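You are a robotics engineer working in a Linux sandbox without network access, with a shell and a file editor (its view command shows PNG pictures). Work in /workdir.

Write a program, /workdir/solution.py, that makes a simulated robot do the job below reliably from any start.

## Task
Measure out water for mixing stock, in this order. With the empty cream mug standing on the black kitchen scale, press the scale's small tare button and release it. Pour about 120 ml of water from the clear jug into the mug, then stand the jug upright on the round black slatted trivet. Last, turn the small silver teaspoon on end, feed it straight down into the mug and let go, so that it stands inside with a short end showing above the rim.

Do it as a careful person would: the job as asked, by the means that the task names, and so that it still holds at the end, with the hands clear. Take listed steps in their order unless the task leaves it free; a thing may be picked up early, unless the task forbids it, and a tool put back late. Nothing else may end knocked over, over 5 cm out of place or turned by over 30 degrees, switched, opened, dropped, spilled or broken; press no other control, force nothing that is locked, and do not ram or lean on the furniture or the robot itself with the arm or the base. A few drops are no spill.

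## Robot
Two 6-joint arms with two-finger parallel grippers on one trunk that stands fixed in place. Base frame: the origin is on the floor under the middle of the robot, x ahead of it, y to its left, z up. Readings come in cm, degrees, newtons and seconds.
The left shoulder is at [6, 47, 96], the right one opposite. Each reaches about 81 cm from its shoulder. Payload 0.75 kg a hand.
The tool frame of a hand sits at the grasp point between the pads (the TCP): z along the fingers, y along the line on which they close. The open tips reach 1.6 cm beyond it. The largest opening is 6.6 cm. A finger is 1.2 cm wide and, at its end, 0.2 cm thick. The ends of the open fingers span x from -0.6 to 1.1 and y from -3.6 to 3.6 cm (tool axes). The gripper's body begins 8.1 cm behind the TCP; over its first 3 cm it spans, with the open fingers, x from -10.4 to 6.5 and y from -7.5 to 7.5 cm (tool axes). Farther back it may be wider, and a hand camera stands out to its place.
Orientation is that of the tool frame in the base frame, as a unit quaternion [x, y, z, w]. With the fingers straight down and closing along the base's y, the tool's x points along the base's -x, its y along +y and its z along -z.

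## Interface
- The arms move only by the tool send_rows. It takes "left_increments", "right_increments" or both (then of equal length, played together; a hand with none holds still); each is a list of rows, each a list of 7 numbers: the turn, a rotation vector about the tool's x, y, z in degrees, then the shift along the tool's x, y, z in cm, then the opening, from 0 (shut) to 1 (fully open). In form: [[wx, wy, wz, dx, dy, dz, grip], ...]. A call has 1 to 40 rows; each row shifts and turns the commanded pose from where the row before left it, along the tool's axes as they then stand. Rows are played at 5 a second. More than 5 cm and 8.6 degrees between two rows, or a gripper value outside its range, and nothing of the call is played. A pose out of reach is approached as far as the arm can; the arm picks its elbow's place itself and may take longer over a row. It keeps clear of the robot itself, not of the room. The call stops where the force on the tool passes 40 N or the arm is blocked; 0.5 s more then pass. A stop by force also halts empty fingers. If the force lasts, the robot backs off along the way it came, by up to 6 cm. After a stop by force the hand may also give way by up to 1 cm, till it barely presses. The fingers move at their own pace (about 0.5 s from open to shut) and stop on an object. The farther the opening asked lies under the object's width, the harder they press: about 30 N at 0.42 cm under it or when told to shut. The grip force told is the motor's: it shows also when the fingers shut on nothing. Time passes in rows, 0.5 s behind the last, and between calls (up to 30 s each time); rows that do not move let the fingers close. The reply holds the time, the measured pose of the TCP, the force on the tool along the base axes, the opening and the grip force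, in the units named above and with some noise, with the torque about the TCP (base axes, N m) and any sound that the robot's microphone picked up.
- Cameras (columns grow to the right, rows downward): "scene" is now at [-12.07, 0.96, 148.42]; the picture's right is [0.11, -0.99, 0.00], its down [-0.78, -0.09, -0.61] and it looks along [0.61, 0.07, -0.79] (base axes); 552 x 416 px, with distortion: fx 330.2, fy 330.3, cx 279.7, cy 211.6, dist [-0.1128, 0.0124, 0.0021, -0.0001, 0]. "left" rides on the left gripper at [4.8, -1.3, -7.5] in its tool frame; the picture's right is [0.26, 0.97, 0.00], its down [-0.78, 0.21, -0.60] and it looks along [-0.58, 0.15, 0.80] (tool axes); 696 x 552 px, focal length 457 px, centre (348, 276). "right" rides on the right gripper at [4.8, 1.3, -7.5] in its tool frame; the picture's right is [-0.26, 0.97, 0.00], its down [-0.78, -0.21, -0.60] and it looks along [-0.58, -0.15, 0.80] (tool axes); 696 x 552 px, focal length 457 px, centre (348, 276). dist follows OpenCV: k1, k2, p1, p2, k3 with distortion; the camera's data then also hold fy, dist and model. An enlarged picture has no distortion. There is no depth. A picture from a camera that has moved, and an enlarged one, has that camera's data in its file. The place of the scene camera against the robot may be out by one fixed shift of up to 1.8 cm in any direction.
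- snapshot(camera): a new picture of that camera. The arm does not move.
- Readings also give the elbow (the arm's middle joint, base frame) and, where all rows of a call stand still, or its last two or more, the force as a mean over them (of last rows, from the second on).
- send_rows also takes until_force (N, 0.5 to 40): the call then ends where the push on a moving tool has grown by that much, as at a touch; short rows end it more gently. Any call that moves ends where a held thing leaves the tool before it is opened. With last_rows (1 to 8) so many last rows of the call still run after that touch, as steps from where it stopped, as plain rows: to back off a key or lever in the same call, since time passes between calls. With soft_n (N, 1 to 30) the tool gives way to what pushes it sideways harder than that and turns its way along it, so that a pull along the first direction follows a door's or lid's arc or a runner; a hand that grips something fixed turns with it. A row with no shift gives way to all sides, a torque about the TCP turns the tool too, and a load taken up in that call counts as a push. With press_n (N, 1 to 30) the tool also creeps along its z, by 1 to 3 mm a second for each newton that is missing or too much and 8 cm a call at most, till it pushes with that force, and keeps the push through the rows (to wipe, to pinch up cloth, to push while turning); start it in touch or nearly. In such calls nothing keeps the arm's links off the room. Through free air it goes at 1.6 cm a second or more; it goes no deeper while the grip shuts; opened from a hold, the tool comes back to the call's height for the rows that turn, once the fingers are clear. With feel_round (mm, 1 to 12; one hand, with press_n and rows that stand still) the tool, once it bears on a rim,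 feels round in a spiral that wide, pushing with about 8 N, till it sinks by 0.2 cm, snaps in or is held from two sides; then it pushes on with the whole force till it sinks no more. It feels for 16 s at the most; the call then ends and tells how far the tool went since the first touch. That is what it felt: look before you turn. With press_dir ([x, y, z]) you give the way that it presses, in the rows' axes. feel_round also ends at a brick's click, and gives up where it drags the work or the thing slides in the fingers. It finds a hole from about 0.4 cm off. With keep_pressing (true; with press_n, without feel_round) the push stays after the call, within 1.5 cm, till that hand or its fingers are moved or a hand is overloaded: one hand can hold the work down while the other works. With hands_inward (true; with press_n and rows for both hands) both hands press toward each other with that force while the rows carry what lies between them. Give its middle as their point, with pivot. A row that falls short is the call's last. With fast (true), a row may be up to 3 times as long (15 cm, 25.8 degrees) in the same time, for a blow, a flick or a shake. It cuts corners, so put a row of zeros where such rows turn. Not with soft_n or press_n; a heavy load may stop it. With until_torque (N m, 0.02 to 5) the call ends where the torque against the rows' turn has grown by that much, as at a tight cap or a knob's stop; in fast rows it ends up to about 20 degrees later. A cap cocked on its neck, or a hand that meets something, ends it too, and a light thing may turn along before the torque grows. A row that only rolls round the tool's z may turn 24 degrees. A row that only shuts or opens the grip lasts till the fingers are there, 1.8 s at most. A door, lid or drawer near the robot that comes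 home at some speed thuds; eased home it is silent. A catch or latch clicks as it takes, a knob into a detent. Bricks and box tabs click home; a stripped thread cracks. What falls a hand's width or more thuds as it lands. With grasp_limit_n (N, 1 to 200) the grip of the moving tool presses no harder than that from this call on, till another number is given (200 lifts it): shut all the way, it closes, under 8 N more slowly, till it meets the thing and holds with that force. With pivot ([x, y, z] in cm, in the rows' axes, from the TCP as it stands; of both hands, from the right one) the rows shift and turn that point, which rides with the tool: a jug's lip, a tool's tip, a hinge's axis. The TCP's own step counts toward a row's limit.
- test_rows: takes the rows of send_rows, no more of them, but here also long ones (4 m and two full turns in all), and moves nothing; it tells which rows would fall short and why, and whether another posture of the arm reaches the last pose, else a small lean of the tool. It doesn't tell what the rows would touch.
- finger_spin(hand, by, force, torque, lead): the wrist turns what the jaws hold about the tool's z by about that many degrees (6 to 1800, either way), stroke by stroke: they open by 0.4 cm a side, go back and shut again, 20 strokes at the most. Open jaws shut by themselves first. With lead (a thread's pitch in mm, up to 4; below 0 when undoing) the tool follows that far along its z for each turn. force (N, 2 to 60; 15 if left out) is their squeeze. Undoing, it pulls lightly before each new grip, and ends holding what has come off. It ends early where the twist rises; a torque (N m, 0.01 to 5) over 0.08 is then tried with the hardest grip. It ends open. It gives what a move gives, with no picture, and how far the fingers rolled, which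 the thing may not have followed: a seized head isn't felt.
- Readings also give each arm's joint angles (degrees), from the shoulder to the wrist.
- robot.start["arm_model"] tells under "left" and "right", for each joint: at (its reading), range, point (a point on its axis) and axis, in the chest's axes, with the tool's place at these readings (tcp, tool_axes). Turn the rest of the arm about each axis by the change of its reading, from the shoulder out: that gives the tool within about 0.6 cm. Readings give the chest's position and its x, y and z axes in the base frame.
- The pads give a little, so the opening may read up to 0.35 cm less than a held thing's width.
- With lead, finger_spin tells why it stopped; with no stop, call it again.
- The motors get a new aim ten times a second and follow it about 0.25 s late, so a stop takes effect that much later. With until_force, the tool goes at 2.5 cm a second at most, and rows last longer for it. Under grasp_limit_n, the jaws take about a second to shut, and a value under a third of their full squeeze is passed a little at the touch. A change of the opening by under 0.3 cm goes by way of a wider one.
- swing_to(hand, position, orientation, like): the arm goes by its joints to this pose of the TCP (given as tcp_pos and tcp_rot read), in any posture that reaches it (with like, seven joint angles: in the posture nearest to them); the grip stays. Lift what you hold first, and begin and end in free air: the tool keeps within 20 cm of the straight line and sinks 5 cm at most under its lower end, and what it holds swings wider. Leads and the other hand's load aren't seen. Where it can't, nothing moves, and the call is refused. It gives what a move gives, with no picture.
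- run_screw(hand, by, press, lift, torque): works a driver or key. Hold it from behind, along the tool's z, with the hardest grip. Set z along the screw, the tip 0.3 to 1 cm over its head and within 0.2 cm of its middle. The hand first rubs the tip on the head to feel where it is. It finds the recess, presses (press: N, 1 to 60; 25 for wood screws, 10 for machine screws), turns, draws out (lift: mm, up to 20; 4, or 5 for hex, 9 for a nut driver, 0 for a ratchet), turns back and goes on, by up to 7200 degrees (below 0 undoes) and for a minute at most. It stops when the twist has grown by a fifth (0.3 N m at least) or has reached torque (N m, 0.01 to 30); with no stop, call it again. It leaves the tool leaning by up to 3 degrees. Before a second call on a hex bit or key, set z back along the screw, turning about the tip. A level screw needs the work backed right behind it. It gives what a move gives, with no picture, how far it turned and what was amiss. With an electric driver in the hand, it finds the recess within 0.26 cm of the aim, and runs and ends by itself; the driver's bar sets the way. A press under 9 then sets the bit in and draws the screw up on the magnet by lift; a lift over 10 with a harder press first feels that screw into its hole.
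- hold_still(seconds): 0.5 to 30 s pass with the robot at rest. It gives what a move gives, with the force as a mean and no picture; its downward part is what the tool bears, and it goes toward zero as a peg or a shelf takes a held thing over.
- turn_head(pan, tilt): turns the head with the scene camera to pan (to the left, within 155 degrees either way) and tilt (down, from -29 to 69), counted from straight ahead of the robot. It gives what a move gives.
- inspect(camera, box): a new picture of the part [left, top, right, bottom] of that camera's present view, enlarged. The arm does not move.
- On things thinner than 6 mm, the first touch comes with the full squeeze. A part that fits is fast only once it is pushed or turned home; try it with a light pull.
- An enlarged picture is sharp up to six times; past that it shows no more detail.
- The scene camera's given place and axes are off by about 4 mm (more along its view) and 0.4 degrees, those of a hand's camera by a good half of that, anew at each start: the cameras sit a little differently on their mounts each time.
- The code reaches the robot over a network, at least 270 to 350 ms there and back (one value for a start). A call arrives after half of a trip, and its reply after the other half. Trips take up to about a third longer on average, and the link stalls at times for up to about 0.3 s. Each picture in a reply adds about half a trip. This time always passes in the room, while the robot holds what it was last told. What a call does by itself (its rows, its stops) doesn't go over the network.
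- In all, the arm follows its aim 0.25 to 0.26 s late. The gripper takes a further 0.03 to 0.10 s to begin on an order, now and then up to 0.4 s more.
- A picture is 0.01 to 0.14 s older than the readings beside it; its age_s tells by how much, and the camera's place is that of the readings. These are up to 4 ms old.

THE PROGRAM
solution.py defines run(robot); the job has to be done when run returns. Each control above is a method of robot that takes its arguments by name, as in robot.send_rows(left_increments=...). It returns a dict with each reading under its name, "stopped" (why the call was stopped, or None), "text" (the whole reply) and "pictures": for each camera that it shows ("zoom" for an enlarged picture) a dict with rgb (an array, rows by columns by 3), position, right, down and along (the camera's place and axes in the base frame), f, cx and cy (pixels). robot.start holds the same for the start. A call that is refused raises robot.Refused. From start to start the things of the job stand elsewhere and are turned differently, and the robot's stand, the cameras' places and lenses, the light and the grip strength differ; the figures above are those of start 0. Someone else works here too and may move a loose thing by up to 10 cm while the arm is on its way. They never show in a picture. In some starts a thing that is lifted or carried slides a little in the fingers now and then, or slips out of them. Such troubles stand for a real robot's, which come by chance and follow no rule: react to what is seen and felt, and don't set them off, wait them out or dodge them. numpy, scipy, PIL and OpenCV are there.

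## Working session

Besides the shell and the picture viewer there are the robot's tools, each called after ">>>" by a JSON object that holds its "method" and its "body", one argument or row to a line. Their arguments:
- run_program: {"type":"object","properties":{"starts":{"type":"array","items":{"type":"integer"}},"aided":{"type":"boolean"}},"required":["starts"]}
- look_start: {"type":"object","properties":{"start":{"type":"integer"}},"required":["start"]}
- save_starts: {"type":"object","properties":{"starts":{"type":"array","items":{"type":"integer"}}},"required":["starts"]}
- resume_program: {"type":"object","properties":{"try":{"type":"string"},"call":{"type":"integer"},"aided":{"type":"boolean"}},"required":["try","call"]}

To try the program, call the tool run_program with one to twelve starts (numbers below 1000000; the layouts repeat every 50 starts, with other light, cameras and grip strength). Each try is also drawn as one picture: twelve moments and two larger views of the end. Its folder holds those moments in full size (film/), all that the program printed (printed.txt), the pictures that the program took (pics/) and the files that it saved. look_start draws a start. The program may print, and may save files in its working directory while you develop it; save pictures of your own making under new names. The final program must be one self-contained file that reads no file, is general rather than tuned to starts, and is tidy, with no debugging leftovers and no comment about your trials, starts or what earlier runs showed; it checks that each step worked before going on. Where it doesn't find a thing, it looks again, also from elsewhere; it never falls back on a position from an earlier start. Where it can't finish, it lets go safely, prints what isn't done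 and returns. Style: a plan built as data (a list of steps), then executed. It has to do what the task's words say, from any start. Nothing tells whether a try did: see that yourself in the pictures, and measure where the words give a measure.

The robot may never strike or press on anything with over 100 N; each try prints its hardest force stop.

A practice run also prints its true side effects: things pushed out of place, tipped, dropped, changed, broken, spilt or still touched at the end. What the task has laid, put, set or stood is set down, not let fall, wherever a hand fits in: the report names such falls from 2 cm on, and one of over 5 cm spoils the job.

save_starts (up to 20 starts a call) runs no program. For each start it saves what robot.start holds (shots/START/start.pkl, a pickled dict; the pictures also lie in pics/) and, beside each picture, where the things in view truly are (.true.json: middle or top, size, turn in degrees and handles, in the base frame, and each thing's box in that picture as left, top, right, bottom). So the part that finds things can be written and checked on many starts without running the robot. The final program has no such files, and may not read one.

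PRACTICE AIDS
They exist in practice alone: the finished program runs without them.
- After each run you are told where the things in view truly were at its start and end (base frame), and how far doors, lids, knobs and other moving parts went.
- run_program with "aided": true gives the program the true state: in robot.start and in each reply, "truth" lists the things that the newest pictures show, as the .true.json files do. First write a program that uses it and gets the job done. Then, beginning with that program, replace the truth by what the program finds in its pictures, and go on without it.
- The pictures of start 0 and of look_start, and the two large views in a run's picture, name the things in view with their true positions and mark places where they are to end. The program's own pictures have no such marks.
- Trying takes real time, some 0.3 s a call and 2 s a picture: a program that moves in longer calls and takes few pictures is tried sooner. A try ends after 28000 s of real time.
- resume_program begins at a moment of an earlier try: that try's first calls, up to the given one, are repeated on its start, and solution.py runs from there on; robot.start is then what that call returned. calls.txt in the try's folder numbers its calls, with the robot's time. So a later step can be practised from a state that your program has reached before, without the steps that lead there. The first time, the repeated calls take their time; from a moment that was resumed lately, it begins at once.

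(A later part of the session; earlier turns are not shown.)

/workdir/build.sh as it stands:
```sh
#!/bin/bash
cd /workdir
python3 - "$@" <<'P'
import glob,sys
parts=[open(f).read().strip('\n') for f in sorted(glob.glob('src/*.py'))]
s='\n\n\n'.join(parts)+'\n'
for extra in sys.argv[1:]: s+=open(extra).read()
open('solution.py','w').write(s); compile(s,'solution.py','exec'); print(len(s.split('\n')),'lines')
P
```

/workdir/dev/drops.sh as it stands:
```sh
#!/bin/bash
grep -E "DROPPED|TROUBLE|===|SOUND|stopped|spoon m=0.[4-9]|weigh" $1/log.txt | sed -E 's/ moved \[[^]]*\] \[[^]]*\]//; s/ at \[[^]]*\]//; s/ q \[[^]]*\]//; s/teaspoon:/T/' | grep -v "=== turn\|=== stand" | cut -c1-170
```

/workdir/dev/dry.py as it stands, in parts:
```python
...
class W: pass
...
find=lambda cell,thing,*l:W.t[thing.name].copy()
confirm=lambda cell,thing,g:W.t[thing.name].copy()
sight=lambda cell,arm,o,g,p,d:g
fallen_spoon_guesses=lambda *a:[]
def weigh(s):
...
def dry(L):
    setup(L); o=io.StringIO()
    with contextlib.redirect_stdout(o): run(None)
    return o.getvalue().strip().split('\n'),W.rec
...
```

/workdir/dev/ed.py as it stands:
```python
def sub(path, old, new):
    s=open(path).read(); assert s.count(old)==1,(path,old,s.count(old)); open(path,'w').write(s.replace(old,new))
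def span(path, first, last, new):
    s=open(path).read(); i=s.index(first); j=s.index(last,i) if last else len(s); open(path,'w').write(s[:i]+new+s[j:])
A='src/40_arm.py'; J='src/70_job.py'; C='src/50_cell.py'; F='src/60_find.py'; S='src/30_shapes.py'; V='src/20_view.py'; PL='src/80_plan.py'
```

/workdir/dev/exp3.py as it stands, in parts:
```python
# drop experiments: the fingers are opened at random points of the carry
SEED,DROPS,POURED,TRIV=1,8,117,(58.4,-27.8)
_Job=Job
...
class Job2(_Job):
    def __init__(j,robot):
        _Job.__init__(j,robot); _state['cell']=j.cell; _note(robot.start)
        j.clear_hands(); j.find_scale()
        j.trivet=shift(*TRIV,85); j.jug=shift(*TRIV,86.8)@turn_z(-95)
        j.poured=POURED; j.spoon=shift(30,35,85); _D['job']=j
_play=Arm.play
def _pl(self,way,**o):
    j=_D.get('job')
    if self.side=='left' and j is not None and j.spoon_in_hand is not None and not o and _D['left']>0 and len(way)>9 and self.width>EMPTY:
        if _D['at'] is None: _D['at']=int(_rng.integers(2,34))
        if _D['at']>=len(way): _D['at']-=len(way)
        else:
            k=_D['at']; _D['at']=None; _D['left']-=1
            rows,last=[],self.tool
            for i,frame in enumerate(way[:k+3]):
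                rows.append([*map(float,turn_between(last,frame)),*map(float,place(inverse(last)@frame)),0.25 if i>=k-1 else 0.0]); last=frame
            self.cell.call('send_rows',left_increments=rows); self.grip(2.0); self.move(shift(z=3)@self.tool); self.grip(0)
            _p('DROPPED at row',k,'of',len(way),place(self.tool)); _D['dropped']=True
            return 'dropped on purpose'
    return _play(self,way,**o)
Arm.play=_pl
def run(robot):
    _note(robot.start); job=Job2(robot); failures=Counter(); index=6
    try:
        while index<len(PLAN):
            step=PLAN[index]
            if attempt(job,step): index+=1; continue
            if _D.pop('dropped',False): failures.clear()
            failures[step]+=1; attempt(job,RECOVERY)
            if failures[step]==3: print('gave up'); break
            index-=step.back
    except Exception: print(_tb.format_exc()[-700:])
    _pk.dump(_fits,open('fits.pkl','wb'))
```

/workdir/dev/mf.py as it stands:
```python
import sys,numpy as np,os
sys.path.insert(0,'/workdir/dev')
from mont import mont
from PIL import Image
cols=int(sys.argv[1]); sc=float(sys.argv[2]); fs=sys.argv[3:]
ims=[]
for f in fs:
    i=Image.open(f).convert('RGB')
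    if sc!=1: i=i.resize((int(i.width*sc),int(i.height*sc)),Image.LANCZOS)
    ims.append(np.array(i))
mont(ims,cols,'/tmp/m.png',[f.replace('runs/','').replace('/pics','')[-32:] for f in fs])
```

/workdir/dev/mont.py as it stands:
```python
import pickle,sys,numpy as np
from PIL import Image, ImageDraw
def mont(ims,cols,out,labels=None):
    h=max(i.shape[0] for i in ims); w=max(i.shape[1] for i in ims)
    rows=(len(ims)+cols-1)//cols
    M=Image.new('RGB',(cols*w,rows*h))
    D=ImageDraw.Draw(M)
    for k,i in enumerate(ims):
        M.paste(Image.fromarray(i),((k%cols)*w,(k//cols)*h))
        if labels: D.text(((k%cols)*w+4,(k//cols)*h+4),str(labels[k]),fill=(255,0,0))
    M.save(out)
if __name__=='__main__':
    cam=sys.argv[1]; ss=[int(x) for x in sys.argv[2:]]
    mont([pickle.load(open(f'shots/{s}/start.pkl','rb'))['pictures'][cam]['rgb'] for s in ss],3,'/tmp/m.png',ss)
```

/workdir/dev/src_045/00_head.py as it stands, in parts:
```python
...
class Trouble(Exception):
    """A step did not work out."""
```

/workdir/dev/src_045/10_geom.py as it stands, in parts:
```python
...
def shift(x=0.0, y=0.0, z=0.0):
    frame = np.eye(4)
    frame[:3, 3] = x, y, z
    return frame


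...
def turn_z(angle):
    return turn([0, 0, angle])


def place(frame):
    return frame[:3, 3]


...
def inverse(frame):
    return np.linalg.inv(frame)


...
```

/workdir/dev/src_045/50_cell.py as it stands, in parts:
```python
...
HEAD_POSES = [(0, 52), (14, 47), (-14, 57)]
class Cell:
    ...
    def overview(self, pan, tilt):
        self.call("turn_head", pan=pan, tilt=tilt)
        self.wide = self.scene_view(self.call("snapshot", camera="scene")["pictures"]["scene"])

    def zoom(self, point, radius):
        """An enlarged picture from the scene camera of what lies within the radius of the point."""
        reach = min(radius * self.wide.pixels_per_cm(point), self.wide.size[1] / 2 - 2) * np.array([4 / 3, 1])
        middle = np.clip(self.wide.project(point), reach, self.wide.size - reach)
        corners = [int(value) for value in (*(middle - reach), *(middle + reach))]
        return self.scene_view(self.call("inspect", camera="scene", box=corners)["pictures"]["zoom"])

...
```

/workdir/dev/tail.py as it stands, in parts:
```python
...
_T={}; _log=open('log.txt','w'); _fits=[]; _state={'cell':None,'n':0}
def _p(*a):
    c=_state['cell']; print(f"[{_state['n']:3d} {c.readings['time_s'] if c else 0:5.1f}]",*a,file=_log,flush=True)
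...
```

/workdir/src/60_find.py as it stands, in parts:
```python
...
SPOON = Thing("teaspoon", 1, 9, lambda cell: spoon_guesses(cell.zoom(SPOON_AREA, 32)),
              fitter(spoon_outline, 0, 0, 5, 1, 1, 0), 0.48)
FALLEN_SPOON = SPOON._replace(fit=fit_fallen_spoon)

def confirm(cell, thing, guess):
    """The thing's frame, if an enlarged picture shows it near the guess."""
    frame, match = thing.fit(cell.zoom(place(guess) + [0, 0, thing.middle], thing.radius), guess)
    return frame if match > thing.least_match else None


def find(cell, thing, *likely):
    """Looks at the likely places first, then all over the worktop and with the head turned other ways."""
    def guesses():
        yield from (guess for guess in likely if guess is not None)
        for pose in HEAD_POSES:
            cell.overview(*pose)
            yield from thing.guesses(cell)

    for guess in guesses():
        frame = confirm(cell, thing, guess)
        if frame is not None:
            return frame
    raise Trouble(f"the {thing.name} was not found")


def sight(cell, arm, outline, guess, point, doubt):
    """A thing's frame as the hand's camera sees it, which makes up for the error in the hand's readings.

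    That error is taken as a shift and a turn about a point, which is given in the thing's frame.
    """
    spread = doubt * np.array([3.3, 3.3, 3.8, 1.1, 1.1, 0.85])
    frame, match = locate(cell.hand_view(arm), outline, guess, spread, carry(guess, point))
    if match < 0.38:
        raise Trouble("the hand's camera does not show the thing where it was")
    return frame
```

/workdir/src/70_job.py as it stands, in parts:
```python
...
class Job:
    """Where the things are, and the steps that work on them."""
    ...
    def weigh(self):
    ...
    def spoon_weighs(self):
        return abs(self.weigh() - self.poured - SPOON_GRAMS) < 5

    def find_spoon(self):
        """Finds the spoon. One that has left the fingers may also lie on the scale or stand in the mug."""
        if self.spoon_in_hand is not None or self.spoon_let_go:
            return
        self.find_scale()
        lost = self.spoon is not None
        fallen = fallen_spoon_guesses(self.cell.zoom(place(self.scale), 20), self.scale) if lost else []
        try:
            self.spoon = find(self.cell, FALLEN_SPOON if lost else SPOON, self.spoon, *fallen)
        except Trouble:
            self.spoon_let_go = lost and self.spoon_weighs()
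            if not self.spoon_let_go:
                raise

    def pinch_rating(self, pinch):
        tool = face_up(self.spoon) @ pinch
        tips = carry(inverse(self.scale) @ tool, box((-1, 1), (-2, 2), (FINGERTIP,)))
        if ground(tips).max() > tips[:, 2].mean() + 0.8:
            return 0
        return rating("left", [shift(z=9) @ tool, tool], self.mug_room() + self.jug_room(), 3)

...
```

```bash
cd /workdir; python3 - <<'P'
exec(open('dev/ed.py').read())
E='dev/exp3.py'
sub(E,"SEED,DROPS,POURED,TRIV=1,8,117,(58.4,-27.8)","SEED,DROPS,LO,HI=2,10,1,30")
sub(E,"j.trivet=shift(*TRIV,85); j.jug=shift(*TRIV,86.8)@turn_z(-95)","TRIV=_T['trivet']['centre'][:2]; j.trivet=shift(*TRIV,85); j.jug=shift(*TRIV,86.8)@turn_z(-95)")
sub(E,"j.poured=POURED; j.spoon=shift(30,35,85);","j.poured=j.weigh();")
sub(E,"_rng.integers(2,34)","_rng.integers(LO,HI)")
sub(E,"failures[step]==3","failures[step]==2+(index!=6)*2")
P
./build.sh dev/tail.py dev/exp3.py
```

```text
1451 lines
```

>>> {"method": "resume_program", "body": {
  "try": "043_start220",
  "call": 138,
  "aided": true
}}

```text
start 220: the program ran to its end; ended at 793 s after 330 calls; force stops 0; side effects: none; picture: runs/048_start220/film.png
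truly, at the start (base frame, cm): kitchen scale tare button middle [30.4, 10.0, 86.9], slid to -0.0 (shut 0.0, open 0.2); water jug middle [38.1, -14.1, 92.2], turned -74.0 degrees; mug middle [40.8, 13.7, 91.5], turned -90.0 degrees; trivet middle [59.3, -13.0, 85.9], turned 178.0 degrees; teaspoon middle [28.5, 43.6, 85.7], turned 45.0 degrees; kitchen scale middle [39.0, 15.5, 85.9], turned -90.0 degrees; sponge middle [64.0, -55.0, 92.6]
truly, at the end (base frame, cm): kitchen scale tare button middle [30.4, 10.0, 86.9], slid to -0.0 (shut 0.0, open 0.2); water jug middle [59.8, -13.2, 94.0], turned -94.0 degrees; mug middle [40.8, 13.7, 91.5], turned -90.0 degrees; trivet middle [59.3, -13.0, 85.9], turned 178.0 degrees; teaspoon middle [41.4, 16.0, 94.5], turned 93.0 degrees; heat knob middle [53.0, 45.8, 88.2], turned to -0.0 degrees (shut 0.0, open -250.0); kitchen scale middle [39.0, 15.5, 85.9], turned -90.0 degrees; sponge middle [64.0, -55.0, 92.6]
truly, parts that move: kitchen scale tare button slides from 0 (shut) to 2 (open) mm: -0 at the start, -0 to 2 on the way, -0 at the end; heat knob turns from 0 (shut) to -250 (open) degrees: -0 at the start, -0 to -0 on the way, -0 at the end; packet drawer slides from 0 (shut) to 330 (open) mm: 0 at the start, 0 to 0 on the way, 0 at the end; utensil drawer slides from 0 (shut) to 330 (open) mm: 0 at the start, 0 to 0 on the way, 0 at the end
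Could not turn the teaspoon on end: the left arm did not get there: dropped on purpose.
Could not turn the teaspoon on end: the left arm did not get there: dropped on purpose.
Could not turn the teaspoon on end: the left arm did not get there: dropped on purpose.
Could not turn the teaspoon on end: the left arm did not get there: dropped on purpose.
Could not turn the teaspoon on end: the left arm did not get there: dropped on purpose.
Could not stand the teaspoon in the mug: the left arm did not get there: dropped on purpose.
Could not turn the teaspoon on end: the left arm did not get there: dropped on purpose.
Could not pick up the teaspoon: the fingers missed the teaspoon.
Could not turn the teaspoon on end: the left arm did not get there: dropped on purpose.
Could not turn the teaspoon on end: the left arm did not get there: dropped on purpose.
Could not turn the teaspoon on end: the left arm did not get there: dropped on purpose.
```

```bash
cd /workdir; dev/drops.sh runs/048_start220 | grep -v "dropped on purpose\|=== "
```

```text
[  7 187.5] weigh 118
[ 13 194.7] fit#4 spoon m=0.65 yaw 45 lean 0 ctr [28.8 43.8 85.7] | T[28.5, 43.6, 85.7] yaw 45.0 tilt 0 z [85.0, 86.4]
[ 16 201.7] fit#5 spoon m=0.65 yaw 46 lean 1 ctr [28.3 42.9 85.2] | T[28.5, 43.6, 85.7] yaw 45.0 tilt 0 z [85.0, 86.4]
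[ 20 207.0] fit#6 spoon m=0.66 yaw 46 lean 2 ctr [28.3 43.3 85.3] | T[28.5, 43.6, 85.7] yaw 45.0 tilt 0 z [85.0, 86.4]
[ 29 229.9] DROPPED at row 25 of 26 [ 38.9  38.  105. ]
[ 37 239.8] fit#11 spoon m=0.61 yaw 116 lean 11 ctr [40.2 27.2 86.6] | T[40.2, 27.1, 86.6] yaw 117.0 tilt 10 z [84.6, 88.6]
[ 40 254.4] fit#13 spoon m=0.64 yaw 118 lean 11 ctr [40.1 26.8 86.5] | T[40.2, 27.1, 86.6] yaw 117.0 tilt 10 z [84.6, 88.6]
[ 43 258.3] fit#14 spoon m=0.65 yaw 119 lean 11 ctr [40.2 26.9 86.6] | T[40.2, 27.1, 86.6] yaw 117.0 tilt 10 z [84.6, 88.6]
[ 51 276.6] DROPPED at row 8 of 25 [36.2 29.2 98.1]
[ 59 286.1] fit#19 spoon m=0.62 yaw 147 lean 0 ctr [35.7 30.3 85.7] | T[35.6, 30.1, 85.7] yaw 150.0 tilt 18 z [84.6, 86.9]
[ 62 301.2] fit#21 spoon m=0.56 yaw 148 lean 0 ctr [35.4 29.7 85.6] | T[35.6, 30.1, 85.7] yaw 150.0 tilt 18 z [84.6, 86.9]
[ 64 303.9] fit#22 spoon m=0.49 yaw 148 lean 0 ctr [35.5 29.9 85.6] | T[35.6, 30.1, 85.7] yaw 150.0 tilt 18 z [84.6, 86.9]
[ 73 322.6] DROPPED at row 4 of 26 [35.6 30.6 93.9]
[ 80 331.9] fit#25 spoon m=0.68 yaw 143 lean 0 ctr [35.3 30.8 85.7] | T[35.2, 30.6, 85.7] yaw 141.0 tilt 13 z [84.7, 86.8]
[ 80 331.9] fit#26 spoon m=0.40 yaw 140 lean 174 ctr [35.7 30.9 85.5] | T[35.2, 30.6, 85.7] yaw 141.0 tilt 13 z [84.7, 86.8]
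[ 85 348.6] fit#27 spoon m=0.60 yaw 143 lean 1 ctr [35.  30.  85.8] | T[35.2, 30.6, 85.7] yaw 141.0 tilt 13 z [84.7, 86.8]
[ 88 352.6] fit#28 spoon m=0.49 yaw 143 lean 1 ctr [35.1 30.1 85.8] | T[35.2, 30.6, 85.7] yaw 141.0 tilt 13 z [84.7, 86.8]
[ 98 374.2] DROPPED at row 9 of 26 [34.  31.6 98.3]
[106 384.1] fit#33 spoon m=0.41 yaw 92 lean 0 ctr [28.1 15.7 85.7] | T[33.7, 36.3, 85.7] yaw 135.0 tilt 18 z [84.6, 86.9]
[114 396.8] fit#43 spoon m=0.57 yaw 133 lean 0 ctr [33.8 36.4 85.7] | T[33.7, 36.3, 85.7] yaw 135.0 tilt 18 z [84.6, 86.9]
[117 406.7] fit#45 spoon m=0.59 yaw 134 lean 1 ctr [33.6 35.7 85.6] | T[33.7, 36.3, 85.7] yaw 135.0 tilt 18 z [84.6, 86.9]
[120 410.5] fit#46 spoon m=0.54 yaw 134 lean 0 ctr [33.8 35.9 85.6] | T[33.7, 36.3, 85.7] yaw 135.0 tilt 18 z [84.6, 86.9]
[128 429.9] DROPPED at row 13 of 25 [ 35.   33.8 102.5]
[135 439.9] fit#49 spoon m=0.46 yaw 139 lean 0 ctr [33.  32.8 85.7] | T[32.8, 32.6, 85.8] yaw 128.0 tilt 176 z [84.7, 86.9]
[135 439.9] fit#50 spoon m=0.70 yaw 137 lean 174 ctr [33.2 32.9 85.5] | T[32.8, 32.6, 85.8] yaw 128.0 tilt 176 z [84.7, 86.9]
[138 454.4] fit#51 spoon m=0.70 yaw 129 lean 177 ctr [32.2 32.  84.6] | T[32.8, 32.6, 85.8] yaw 128.0 tilt 176 z [84.7, 86.9]
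[141 458.3] fit#52 spoon m=0.62 yaw 130 lean 177 ctr [32.4 32.5 84.7] | T[32.8, 32.6, 85.8] yaw 128.0 tilt 176 z [84.7, 86.9]
[151 482.0] DROPPED at row 0 of 14 [ 39.4  34.3 109.2]
[159 491.9] fit#57 spoon m=0.40 yaw 92 lean 0 ctr [28.1 15.7 85.7] | T[37.7, 42.3, 85.7] yaw -86.0 tilt 0 z [85.0, 86.4]
[167 504.3] fit#67 spoon m=0.66 yaw -86 lean 0 ctr [37.8 42.4 85.7] | T[37.7, 42.3, 85.7] yaw -86.0 tilt 0 z [85.0, 86.4]
[170 512.5] fit#69 spoon m=0.60 yaw -85 lean 2 ctr [37.8 41.9 86.1] | T[37.7, 42.3, 85.7] yaw -86.0 tilt 0 z [85.0, 86.4]
[173 516.3] fit#70 spoon m=0.67 yaw -85 lean 3 ctr [37.8 42.2 86. ] | T[37.7, 42.3, 85.7] yaw -86.0 tilt 0 z [85.0, 86.4]
[182 537.0] DROPPED at row 14 of 40 [33.8 40.1 94.6]
[190 544.5] fit#75 spoon m=0.41 yaw 92 lean 0 ctr [28.1 15.7 85.7] | T[36.8, 37.5, 85.7] yaw -26.0 tilt 18 z [84.6, 86.9]
[198 557.0] fit#85 spoon m=0.67 yaw -27 lean 0 ctr [37.1 37.5 85.7] | T[36.8, 37.5, 85.7] yaw -26.0 tilt 18 z [84.6, 86.9]
[198 557.0] fit#86 spoon m=0.45 yaw -24 lean 174 ctr [37.1 37.8 85.5] | T[36.8, 37.5, 85.7] yaw -26.0 tilt 18 z [84.6, 86.9]
[201 564.2] fit#87 spoon m=0.59 yaw -26 lean 1 ctr [36.7 36.8 85.7] | T[36.8, 37.5, 85.7] yaw -26.0 tilt 18 z [84.6, 86.9]
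[203 567.1] fit#88 spoon m=0.56 yaw -26 lean 1 ctr [36.8 37.1 85.6] | T[36.8, 37.5, 85.7] yaw -26.0 tilt 18 z [84.6, 86.9]
[209 580.4] TROUBLE the fingers missed the teaspoon
[216 587.3] fit#91 spoon m=0.59 yaw -25 lean 0 ctr [36.4 38.1 85.7] | T[36.2, 38.1, 85.7] yaw -28.0 tilt 13 z [84.7, 86.8]
[219 598.0] fit#93 spoon m=0.53 yaw -25 lean 2 ctr [36.  37.6 86.1] | T[36.2, 38.1, 85.7] yaw -28.0 tilt 13 z [84.7, 86.8]
[221 600.7] fit#94 spoon m=0.48 yaw -24 lean 2 ctr [36.1 37.9 86. ] | T[36.2, 38.1, 85.7] yaw -28.0 tilt 13 z [84.7, 86.8]
[229 618.1] DROPPED at row 3 of 26 [29.3 38.3 95.2]
[236 624.6] fit#97 spoon m=0.59 yaw -19 lean 0 ctr [35.1 37.6 85.7] | T[34.9, 37.5, 85.7] yaw -21.0 tilt 13 z [84.7, 86.8]
[239 635.5] fit#99 spoon m=0.55 yaw -19 lean 2 ctr [34.6 36.9 86. ] | T[34.9, 37.5, 85.7] yaw -21.0 tilt 13 z [84.7, 86.8]
[241 638.1] fit#100 spoon m=0.49 yaw -18 lean 2 ctr [34.7 37.3 86. ] | T[34.9, 37.5, 85.7] yaw -21.0 tilt 13 z [84.7, 86.8]
[249 656.8] DROPPED at row 10 of 26 [ 28.8  34.5 100.5]
[257 664.6] fit#105 spoon m=0.40 yaw 92 lean 0 ctr [28.1 15.8 85.7] | T[28.2, 38.4, 85.8] yaw 35.0 tilt 176 z [84.7, 86.9]
[265 675.9] fit#115 spoon m=0.54 yaw 31 lean 0 ctr [27.5 37.9 85.7] | T[28.2, 38.4, 85.8] yaw 35.0 tilt 176 z [84.7, 86.9]
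[265 675.9] fit#116 spoon m=0.62 yaw 32 lean 174 ctr [27.8 38.2 85.5] | T[28.2, 38.4, 85.8] yaw 35.0 tilt 176 z [84.7, 86.9]
[268 683.0] fit#117 spoon m=0.74 yaw 35 lean 176 ctr [27.5 37.6 84.9] | T[28.2, 38.4, 85.8] yaw 35.0 tilt 176 z [84.7, 86.9]
[272 687.9] fit#118 spoon m=0.63 yaw 35 lean 176 ctr [27.7 38.1 84.9] | T[28.2, 38.4, 85.8] yaw 35.0 tilt 176 z [84.7, 86.9]
[281 709.4] DROPPED at row 18 of 24 [ 36.2  35.4 104.1]
[289 718.7] fit#123 spoon m=0.62 yaw 65 lean 0 ctr [27.6 26.9 85.7] | T[28.2, 27.2, 85.8] yaw 66.0 tilt 176 z [84.7, 86.9]
[289 718.7] fit#124 spoon m=0.57 yaw 64 lean 174 ctr [27.9 27.  85.5] | T[28.2, 27.2, 85.8] yaw 66.0 tilt 176 z [84.7, 86.9]
[294 734.2] fit#125 spoon m=0.62 yaw 66 lean 2 ctr [27.4 26.3 85. ] | T[28.2, 27.2, 85.8] yaw 66.0 tilt 176 z [84.7, 86.9]
[297 738.0] fit#126 spoon m=0.57 yaw 66 lean 2 ctr [27.5 26.4 85.1] | T[28.2, 27.2, 85.8] yaw 66.0 tilt 176 z [84.7, 86.9]
[307 760.8] fit#129 spoon m=0.61 yaw -102 lean 89 ctr [ 39.2  15.2 105.7] | T[40.1, 15.4, 104.7] yaw -92.0 tilt 89 z [97.7, 111.7]
[311 765.1] fit#132 spoon m=0.64 yaw 88 lean 96 ctr [ 41.1  15.9 106.3] | T[42.1, 16.1, 105.3] yaw 90.0 tilt 96 z [98.3, 112.3]
[313 768.9] weigh 118
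[315 770.8] weigh 118
[317 773.0] weigh 118
[319 775.4] weigh 118
[321 776.9] weigh 118
[323 778.5] weigh 118
[325 780.2] weigh 521
[330 792.4] weigh 142
```

```bash
cd /workdir; python3 - <<'P'
exec(open('dev/ed.py').read())
span(F,'def confirm(cell','def find(cell','''def confirm(cell, thing, *guesses):
    """The thing's frame, if an enlarged picture shows it near one of the guesses; the best match counts."""
    fits = [thing.fit(cell.zoom(place(guess) + [0, 0, thing.middle], thing.radius), guess) for guess in guesses]
    frame, match = max(fits, key=lambda fit: fit[1])
    return frame if match > thing.least_match else None


''')
span(F,'def find(cell','def sight(cell','''def find(cell, thing, likely):
    """Looks at the likely place first, then all over the worktop and with the head turned other ways."""
    def guesses():
        if likely is not None:
            yield likely
        for pose in HEAD_POSES:
            cell.overview(*pose)
            yield from thing.guesses(cell)

    for guess in guesses():
        frame = confirm(cell, thing, guess)
        if frame is not None:
            return frame
    raise Trouble(f"the {thing.name} was not found")


def find_lost_spoon(cell, scale, likely):
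    """The spoon's frame, or None. All guesses are compared, as the scale's edges look a little like a spoon."""
    for pose in HEAD_POSES:
        cell.overview(*pose)
        fallen = fallen_spoon_guesses(cell.zoom(place(scale), 20), scale)
        spoon = confirm(cell, FALLEN_SPOON, likely, *fallen, *SPOON.guesses(cell))
        if spoon is not None:
            return spoon
    return None


''')
span(J,'        lost = self.spoon is not None','    def pinch_rating','''        if self.spoon is None:
            self.spoon = find(self.cell, SPOON, None)
            return
        spoon = find_lost_spoon(self.cell, self.scale, self.spoon)
        if spoon is not None:
            self.spoon = spoon
        elif self.spoon_weighs():
            self.spoon_let_go = True
        else:
            raise Trouble("the teaspoon was not found")

''')
sub(F,'def find(cell, thing, likely):','def find(cell, thing, likely=None):')
sub(J,'find(self.cell, SPOON, None)','find(self.cell, SPOON)')
sub('dev/dry.py','fallen_spoon_guesses=lambda *a:[]','find_lost_spoon=lambda *a:W.t["teaspoon"].copy()')
E='dev/exp3.py'
sub(E,"SEED,DROPS,LO,HI=2,10,1,30","SEED,DROPS,LO,HI=3,6,28,35")
sub(E,"Arm.play=_pl\n","""Arm.play=_pl
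_ls=Job.lift_spoon; _D['force']=2
def _lsp(j,alongs,*a):
    if len(alongs)==1 and _D['force'] in (2,): _D['force']-=1; return False
    r=_ls(j,alongs,*a); _p('=== lift_spoon',alongs,r,None if not r else place(inverse(j.spoon_in_hand)),j.left.width); return r
Job.lift_spoon=_lsp
_pb=Job.put_spoon_back
def _pbk(j):
    left,_D['left']=_D['left'],0
    try: _pb(j)
    finally: _D['left']=left
Job.put_spoon_back=_pbk
""")
P
./build.sh dev/tail.py dev/exp3.py
```

```text
1477 lines
```

>>> {"method": "resume_program", "body": {
  "try": "043_start220",
  "call": 138,
  "aided": true
}}

```text
start 220: the program ran to its end; ended at 438 s after 183 calls; force stops 0; side effects: none; picture: runs/049_start220/film.png
truly, at the start (base frame, cm): kitchen scale tare button middle [30.4, 10.0, 86.9], slid to -0.0 (shut 0.0, open 0.2); water jug middle [38.1, -14.1, 92.2], turned -74.0 degrees; mug middle [40.8, 13.7, 91.5], turned -90.0 degrees; trivet middle [59.3, -13.0, 85.9], turned 178.0 degrees; teaspoon middle [28.5, 43.6, 85.7], turned 45.0 degrees; kitchen scale middle [39.0, 15.5, 85.9], turned -90.0 degrees; sponge middle [64.0, -55.0, 92.6]
truly, at the end (base frame, cm): kitchen scale tare button middle [30.4, 10.0, 86.9], slid to -0.0 (shut 0.0, open 0.2); water jug middle [59.8, -13.2, 94.0], turned -94.0 degrees; mug middle [40.8, 13.7, 91.5], turned -90.0 degrees; trivet middle [59.3, -13.0, 85.9], turned 178.0 degrees; teaspoon middle [34.2, 24.2, 86.7], turned 21.0 degrees; heat knob middle [53.0, 45.8, 88.2], turned to -0.0 degrees (shut 0.0, open -250.0); sponge middle [64.0, -55.0, 92.6]
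truly, parts that move: kitchen scale tare button slides from 0 (shut) to 2 (open) mm: -0 at the start, -0 to -0 on the way, -0 at the end; heat knob turns from 0 (shut) to -250 (open) degrees: -0 at the start, -0 to -0 on the way, -0 at the end; packet drawer slides from 0 (shut) to 330 (open) mm: 0 at the start, 0 to 0 on the way, 0 at the end; utensil drawer slides from 0 (shut) to 330 (open) mm: 0 at the start, 0 to 0 on the way, 0 at the end
Could not turn the teaspoon on end: the left arm did not get there: stopped in row 21 (left hand): the held thing left the tool; the commanded pose is now the measured one.
Could not pick up the teaspoon: the fingers missed the teaspoon.
Could not find the teaspoon: the teaspoon was not found.
Could not find the teaspoon: the teaspoon was not found.
gave up
```

```bash
cd /workdir; L=runs/049_start220/log.txt; grep -E "rows|TROUBLE|===|spoon m=0.[4-9]|weigh" $L | sed -E 's/ moved \[[^]]*\] \[[^]]*\]//; s/ q \[[^]]*\]//; s/teaspoon:/T/' | cut -c1-175
```

```text
[  1 184.1]   left rows 3 pos [27.85, 45.66, 117.03] F [-0.7, 0.1, -3.2] w 3.5  
[  2 186.1]   right rows 3 pos [27.5, -45.3, 117.04] F [1.8, -0.7, 3.1] w 3.49  
[  7 187.5] weigh 118
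[  7 187.5] === find the teaspoon
[ 13 195.0] fit#4 spoon m=0.65 at [28.8 43.8 85. ] yaw 45 lean 0 ctr [28.8 43.8 85.7] | T[28.5, 43.6, 85.7] yaw 45.0 tilt 0 z [85.0, 86.4]
[ 13 195.0] === pick up the teaspoon
[ 14 201.2]   left rows 13 pos [29.5, 44.25, 94.94] F [-0.9, 1.1, 6.3] w 4.51  
[ 15 202.2]   left rows 1 pos [29.48, 44.43, 94.59] F [0.5, -1.4, 6.6] w 4.51  
[ 16 202.2] fit#5 spoon m=0.47 at [28.7 43.1 84.6] yaw 45 lean 1 ctr [28.7 43.2 85.3] | T[28.5, 43.6, 85.7] yaw 45.0 tilt 0 z [85.0, 86.4]
[ 17 205.1]   left rows 6 pos [29.48, 44.29, 89.21] F [0.6, 0.9, 7.5] w 4.51  
[ 18 206.2]   left rows 1 pos [29.34, 43.91, 89.05] F [2.0, 1.7, 7.4] w 4.51  
[ 19 206.2] fit#6 spoon m=0.60 at [28.7 43.5 84.7] yaw 46 lean 1 ctr [28.7 43.5 85.4] | T[28.5, 43.6, 85.7] yaw 45.0 tilt 0 z [85.0, 86.4]
[ 20 208.3]   left rows 2 pos [29.48, 44.07, 87.57] F [0.2, -2.0, 6.5] w 2.81  
[ 21 213.2]   left rows 20 pos [29.53, 44.12, 86.64] F [-3.2, -0.3, 7.5] w 2.77  
[ 22 215.2]   left rows 3 pos [29.54, 44.09, 86.64] F [1.1, 0.5, 5.7] w 0.41  
[ 23 217.7]   left rows 8 pos [29.06, 44.14, 90.61] F [2.3, -0.4, -9.8] w 0.39  
[ 23 217.7] === lift_spoon [1.0, -2.0, -5.1] True [1.  0.  1.6] 0.39
[ 24 220.1]   left rows 8 pos [39.79, 40.52, 90.02] F [-4.6, 1.0, 7.2] w 0.15  
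[ 25 225.0]   left rows 20 pos [39.9, 40.46, 89.75] F [1.0, -0.2, 8.6] w 0.15  
[ 26 226.8]   left rows 3 pos [39.88, 40.46, 89.49] F [-0.4, 0.6, 5.5] w 3.55  
[ 27 229.2]   left rows 8 pos [39.54, 40.61, 99.55] F [2.9, 0.1, -8.4] w 3.55  
[ 28 232.9]   left rows 14 pos [27.88, 45.05, 117.28] F [2.9, -1.2, -5.9] w 3.55  
[ 29 232.9] fit#7 spoon m=0.60 at [38.4 39.2 85. ] yaw 74 lean 0 ctr [38.4 39.2 85.7] | T[38.2, 39.0, 85.7] yaw 74.0 tilt 0 z [85.0, 86.4]
[ 29 232.9] fit#8 spoon m=0.52 at [39.  39.6 86.2] yaw 69 lean 174 ctr [39.  39.7 85.5] | T[38.2, 39.0, 85.7] yaw 74.0 tilt 0 z [85.0, 86.4]
[ 30 238.6]   left rows 19 pos [37.08, 34.15, 95.72] F [-0.1, -0.7, 5.8] w 4.56  
[ 31 239.9]   left rows 2 pos [37.01, 34.32, 94.55] F [-1.2, -1.7, 4.7] w 4.56  
[ 32 239.9] fit#9 spoon m=0.73 at [37.9 38.4 84.6] yaw 75 lean 1 ctr [37.9 38.4 85.3] | T[38.2, 39.0, 85.7] yaw 74.0 tilt 0 z [85.0, 86.4]
[ 33 242.8]   left rows 6 pos [36.61, 33.61, 89.2] F [0.6, -0.5, 6.5] w 4.56  
[ 34 242.8] fit#10 spoon m=0.69 at [38.  38.6 84.7] yaw 75 lean 2 ctr [37.9 38.6 85.4] | T[38.2, 39.0, 85.7] yaw 74.0 tilt 0 z [85.0, 86.4]
[ 35 245.4]   left rows 2 pos [36.58, 33.58, 87.42] F [2.2, 0.5, 7.0] w 2.86  
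[ 36 250.2]   left rows 20 pos [36.58, 33.55, 86.7] F [0.6, 0.5, 15.1] w 2.87  
[ 37 251.9]   left rows 3 pos [36.45, 33.57, 86.69] F [-3.9, 1.4, 12.6] w 0.78  
[ 38 254.3]   left rows 8 pos [36.05, 33.76, 90.01] F [0.8, -0.4, -10.0] w 0.78  
[ 38 254.3] === lift_spoon [-5.1] True [-5.1  0.   1.6] 0.78
[ 38 254.3] === turn the teaspoon on end
[ 39 259.3]   left rows 23 pos [36.73, 35.45, 101.83] F [0.8, 1.4, -8.7] w 0.0 stopped in row 21 (left hand): the held thing left the tool; the commanded pose is now the measu
[ 39 259.3] TROUBLE the left arm did not get there: stopped in row 21 (left hand): the held thing left the tool; the commanded pose is now the measured one
[ 40 260.9]   left rows 3 pos [36.67, 35.38, 101.78] F [3.7, 2.0, -8.7] w 3.5  
[ 41 263.3]   left rows 7 pos [37.11, 44.02, 106.65] F [-5.7, -5.4, -2.1] w 3.5  
[ 42 268.9]   left rows 24 pos [28.33, 45.07, 116.29] F [3.4, 0.8, -6.3] w 3.5  
[ 42 268.9] === find the teaspoon
[ 50 272.1] fit#15 spoon m=0.40 at [28.1 16.1 85. ] yaw 95 lean 0 ctr [28.1 16.1 85.7] | T[34.0, 25.2, 86.6] yaw 33.0 tilt 12 z [84.5, 88.7]
[ 51 272.1] fit#17 spoon m=0.54 at [34.  25.2 85.9] yaw 33 lean 11 ctr [34.1 25.3 86.6] | T[34.0, 25.2, 86.6] yaw 33.0 tilt 12 z [84.5, 88.7]
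[ 51 272.1] fit#18 spoon m=0.46 at [34.4 25.4 87.1] yaw 33 lean 175 ctr [34.3 25.3 86.4] | T[34.0, 25.2, 86.6] yaw 33.0 tilt 12 z [84.5, 88.7]
[ 52 272.1] fit#19 spoon m=0.41 at [28.2 12.4 85. ] yaw -92 lean 0 ctr [28.2 12.4 85.7] | T[34.0, 25.2, 86.6] yaw 33.0 tilt 12 z [84.5, 88.7]
[ 56 272.1] fit#27 spoon m=0.51 at [34.3 25.3 85. ] yaw 34 lean 0 ctr [34.3 25.3 85.7] | T[34.0, 25.2, 86.6] yaw 33.0 tilt 12 z [84.5, 88.7]
[ 56 272.1] fit#28 spoon m=0.46 at [34.  25.1 86.2] yaw 34 lean 174 ctr [34.1 25.1 85.5] | T[34.0, 25.2, 86.6] yaw 33.0 tilt 12 z [84.5, 88.7]
[ 61 272.1] === pick up the teaspoon
[ 62 293.9]   left rows 15 pos [29.97, 22.85, 97.51] F [0.4, -0.6, 6.4] w 4.51  
[ 63 295.2]   left rows 2 pos [29.92, 22.8, 96.37] F [-1.1, -0.9, 7.2] w 4.51  
[ 64 295.2] fit#39 spoon m=0.65 at [33.6 24.4 85.9] yaw 34 lean 11 ctr [33.7 24.5 86.6] | T[34.0, 25.2, 86.6] yaw 33.0 tilt 12 z [84.5, 88.7]
[ 65 298.0]   left rows 6 pos [29.65, 22.2, 91.5] F [1.3, -0.6, 6.0] w 4.51  
[ 66 299.1]   left rows 1 pos [29.5, 21.94, 91.29] F [0.3, 1.0, 7.2] w 4.51  
[ 67 299.1] fit#40 spoon m=0.64 at [33.6 24.8 86. ] yaw 34 lean 11 ctr [33.8 24.8 86.7] | T[34.0, 25.2, 86.6] yaw 33.0 tilt 12 z [84.5, 88.7]
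[ 68 301.2]   left rows 2 pos [29.52, 22.12, 89.82] F [1.2, 0.0, 6.7] w 2.81  
[ 69 302.3]   left rows 1 pos [29.49, 22.24, 89.6] F [0.4, -2.5, 5.9] w 2.81  
[ 70 307.1]   left rows 20 pos [29.57, 22.24, 88.91] F [1.9, -2.7, 9.7] w 2.81  
[ 71 308.8]   left rows 3 pos [29.55, 22.26, 88.92] F [-0.5, 0.3, 6.5] w 0.0  
[ 72 311.2]   left rows 8 pos [29.22, 22.55, 92.4] F [1.1, -0.8, -10.4] w 0.0  
[ 72 311.2] TROUBLE the fingers missed the teaspoon
[ 73 312.9]   left rows 3 pos [29.23, 22.54, 92.53] F [2.9, -0.8, -8.7] w 3.5  
[ 74 315.3]   left rows 8 pos [29.88, 24.43, 103.5] F [0.8, -2.3, -6.7] w 3.5  
[ 75 318.8]   left rows 13 pos [27.95, 45.21, 117.24] F [4.1, -2.8, -6.0] w 3.5  
[ 75 318.8] === find the teaspoon
[ 82 321.9] fit#43 spoon m=0.48 at [34.2 24.3 85.9] yaw 22 lean 11 ctr [34.4 24.3 86.6] | T[34.2, 24.2, 86.7] yaw 21.0 tilt 12 z [84.5, 88.8]
[ 82 321.9] fit#44 spoon m=0.41 at [34.6 24.5 87.1] yaw 23 lean 175 ctr [34.6 24.5 86.4] | T[34.2, 24.2, 86.7] yaw 21.0 tilt 12 z [84.5, 88.8]
[ 85 321.9] fit#49 spoon m=0.47 at [34.3 24.3 85.9] yaw 22 lean 11 ctr [34.4 24.4 86.6] | T[34.2, 24.2, 86.7] yaw 21.0 tilt 12 z [84.5, 88.8]
[ 85 321.9] fit#50 spoon m=0.42 at [34.6 24.5 87.1] yaw 23 lean 175 ctr [34.5 24.4 86.4] | T[34.2, 24.2, 86.7] yaw 21.0 tilt 12 z [84.5, 88.8]
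[ 86 321.9] fit#51 spoon m=0.41 at [28.2 12.3 85. ] yaw -92 lean 0 ctr [28.2 12.3 85.7] | T[34.2, 24.2, 86.7] yaw 21.0 tilt 12 z [84.5, 88.8]
[ 99 341.9] fit#69 spoon m=0.44 at [34.3 24.3 85.9] yaw 22 lean 11 ctr [34.4 24.4 86.6] | T[34.2, 24.2, 86.7] yaw 21.0 tilt 12 z [84.5, 88.8]
[100 341.9] fit#71 spoon m=0.41 at [28.1 15.7 85. ] yaw 93 lean 0 ctr [28.1 15.7 85.7] | T[34.2, 24.2, 86.7] yaw 21.0 tilt 12 z [84.5, 88.8]
[102 341.9] fit#75 spoon m=0.46 at [34.3 24.3 85.9] yaw 22 lean 11 ctr [34.4 24.4 86.6] | T[34.2, 24.2, 86.7] yaw 21.0 tilt 12 z [84.5, 88.8]
[102 341.9] fit#76 spoon m=0.40 at [34.5 24.5 87.1] yaw 23 lean 175 ctr [34.4 24.4 86.4] | T[34.2, 24.2, 86.7] yaw 21.0 tilt 12 z [84.5, 88.8]
[116 361.9] fit#95 spoon m=0.47 at [34.3 24.3 85.9] yaw 22 lean 11 ctr [34.4 24.3 86.6] | T[34.2, 24.2, 86.7] yaw 21.0 tilt 12 z [84.5, 88.8]
[116 361.9] fit#96 spoon m=0.42 at [34.5 24.5 87.1] yaw 23 lean 175 ctr [34.4 24.4 86.4] | T[34.2, 24.2, 86.7] yaw 21.0 tilt 12 z [84.5, 88.8]
[117 361.9] fit#97 spoon m=0.41 at [28.1 15.5 85. ] yaw 94 lean 0 ctr [28.1 15.5 85.7] | T[34.2, 24.2, 86.7] yaw 21.0 tilt 12 z [84.5, 88.8]
[120 361.9] fit#103 spoon m=0.47 at [34.2 24.3 85.9] yaw 22 lean 11 ctr [34.4 24.3 86.6] | T[34.2, 24.2, 86.7] yaw 21.0 tilt 12 z [84.5, 88.8]
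[120 361.9] fit#104 spoon m=0.42 at [34.6 24.5 87.1] yaw 23 lean 175 ctr [34.5 24.4 86.4] | T[34.2, 24.2, 86.7] yaw 21.0 tilt 12 z [84.5, 88.8]
[129 361.9] weigh 131
[129 361.9] TROUBLE the teaspoon was not found
[129 361.9] === find the teaspoon
[136 383.0] fit#123 spoon m=0.45 at [34.3 24.3 85.9] yaw 22 lean 11 ctr [34.4 24.4 86.6] | T[34.2, 24.2, 86.7] yaw 21.0 tilt 12 z [84.5, 88.8]
[136 383.0] fit#124 spoon m=0.41 at [34.6 24.5 87.1] yaw 23 lean 175 ctr [34.5 24.5 86.4] | T[34.2, 24.2, 86.7] yaw 21.0 tilt 12 z [84.5, 88.8]
[138 383.0] fit#127 spoon m=0.40 at [28.2 11.7 85. ] yaw -92 lean 0 ctr [28.2 11.7 85.7] | T[34.2, 24.2, 86.7] yaw 21.0 tilt 12 z [84.5, 88.8]
[140 383.0] fit#131 spoon m=0.45 at [34.3 24.3 85.9] yaw 22 lean 11 ctr [34.5 24.4 86.6] | T[34.2, 24.2, 86.7] yaw 21.0 tilt 12 z [84.5, 88.8]
[140 383.0] fit#132 spoon m=0.40 at [34.6 24.5 87.1] yaw 23 lean 175 ctr [34.6 24.5 86.4] | T[34.2, 24.2, 86.7] yaw 21.0 tilt 12 z [84.5, 88.8]
[153 401.5] fit#149 spoon m=0.44 at [34.3 24.4 85.9] yaw 23 lean 11 ctr [34.4 24.4 86.6] | T[34.2, 24.2, 86.7] yaw 21.0 tilt 12 z [84.5, 88.8]
[156 401.5] fit#155 spoon m=0.45 at [34.4 24.4 85.9] yaw 22 lean 11 ctr [34.5 24.4 86.6] | T[34.2, 24.2, 86.7] yaw 21.0 tilt 12 z [84.5, 88.8]
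[156 401.5] fit#156 spoon m=0.42 at [34.9 24.6 87.1] yaw 22 lean 175 ctr [34.9 24.6 86.4] | T[34.2, 24.2, 86.7] yaw 21.0 tilt 12 z [84.5, 88.8]
[165 401.5] fit#173 spoon m=0.41 at [34.5 24.4 85. ] yaw 22 lean 0 ctr [34.5 24.4 85.7] | T[34.2, 24.2, 86.7] yaw 21.0 tilt 12 z [84.5, 88.8]
[165 401.5] fit#174 spoon m=0.40 at [34.2 24.3 86.2] yaw 22 lean 174 ctr [34.2 24.3 85.5] | T[34.2, 24.2, 86.7] yaw 21.0 tilt 12 z [84.5, 88.8]
[170 420.2] fit#175 spoon m=0.45 at [34.3 24.3 85.9] yaw 22 lean 11 ctr [34.4 24.4 86.6] | T[34.2, 24.2, 86.7] yaw 21.0 tilt 12 z [84.5, 88.8]
[170 420.2] fit#176 spoon m=0.41 at [34.6 24.5 87.1] yaw 23 lean 175 ctr [34.5 24.5 86.4] | T[34.2, 24.2, 86.7] yaw 21.0 tilt 12 z [84.5, 88.8]
[171 420.2] fit#177 spoon m=0.41 at [28.2 15.8 85. ] yaw 93 lean 0 ctr [28.2 15.8 85.7] | T[34.2, 24.2, 86.7] yaw 21.0 tilt 12 z [84.5, 88.8]
[182 420.2] fit#200 spoon m=0.40 at [34.  24.3 86.2] yaw 22 lean 174 ctr [34.1 24.4 85.5] | T[34.2, 24.2, 86.7] yaw 21.0 tilt 12 z [84.5, 88.8]
[183 420.2] weigh 131
[183 420.2] TROUBLE the teaspoon was not found
```

View /workdir/runs/049_start220/film.png

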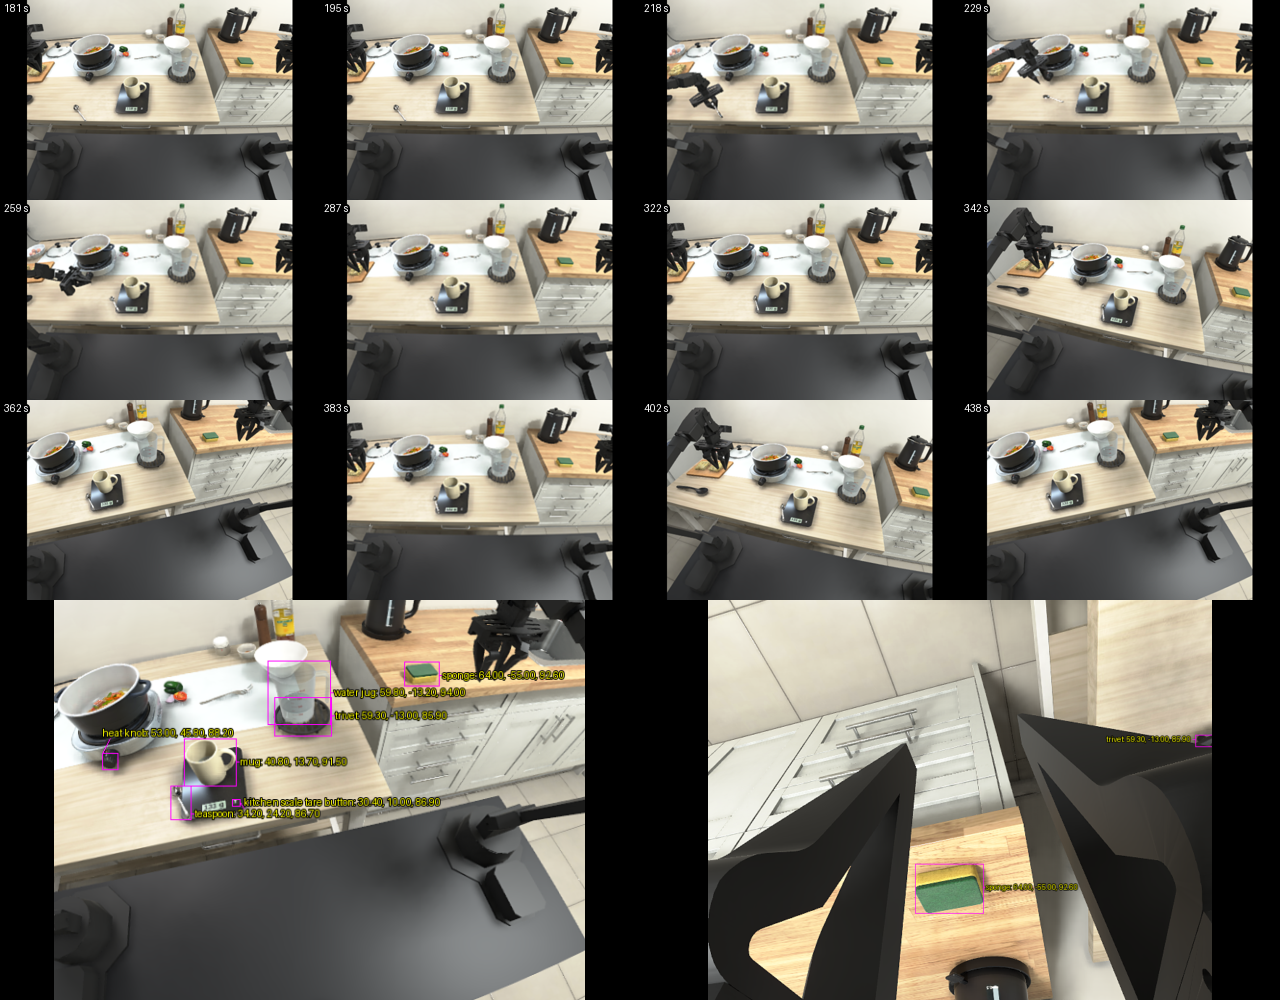

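```bash
cd /workdir; D=runs/049_start220; python3 dev/mf.py 3 0.9 $D/fit015_spoon.jpg $D/fit017_spoon.jpg $D/fit043_spoon.jpg $D/fit039_spoon.jpg $D/fit040_spoon.jpg $D/fit019_spoon.jpg
```

```text
(no output)
```

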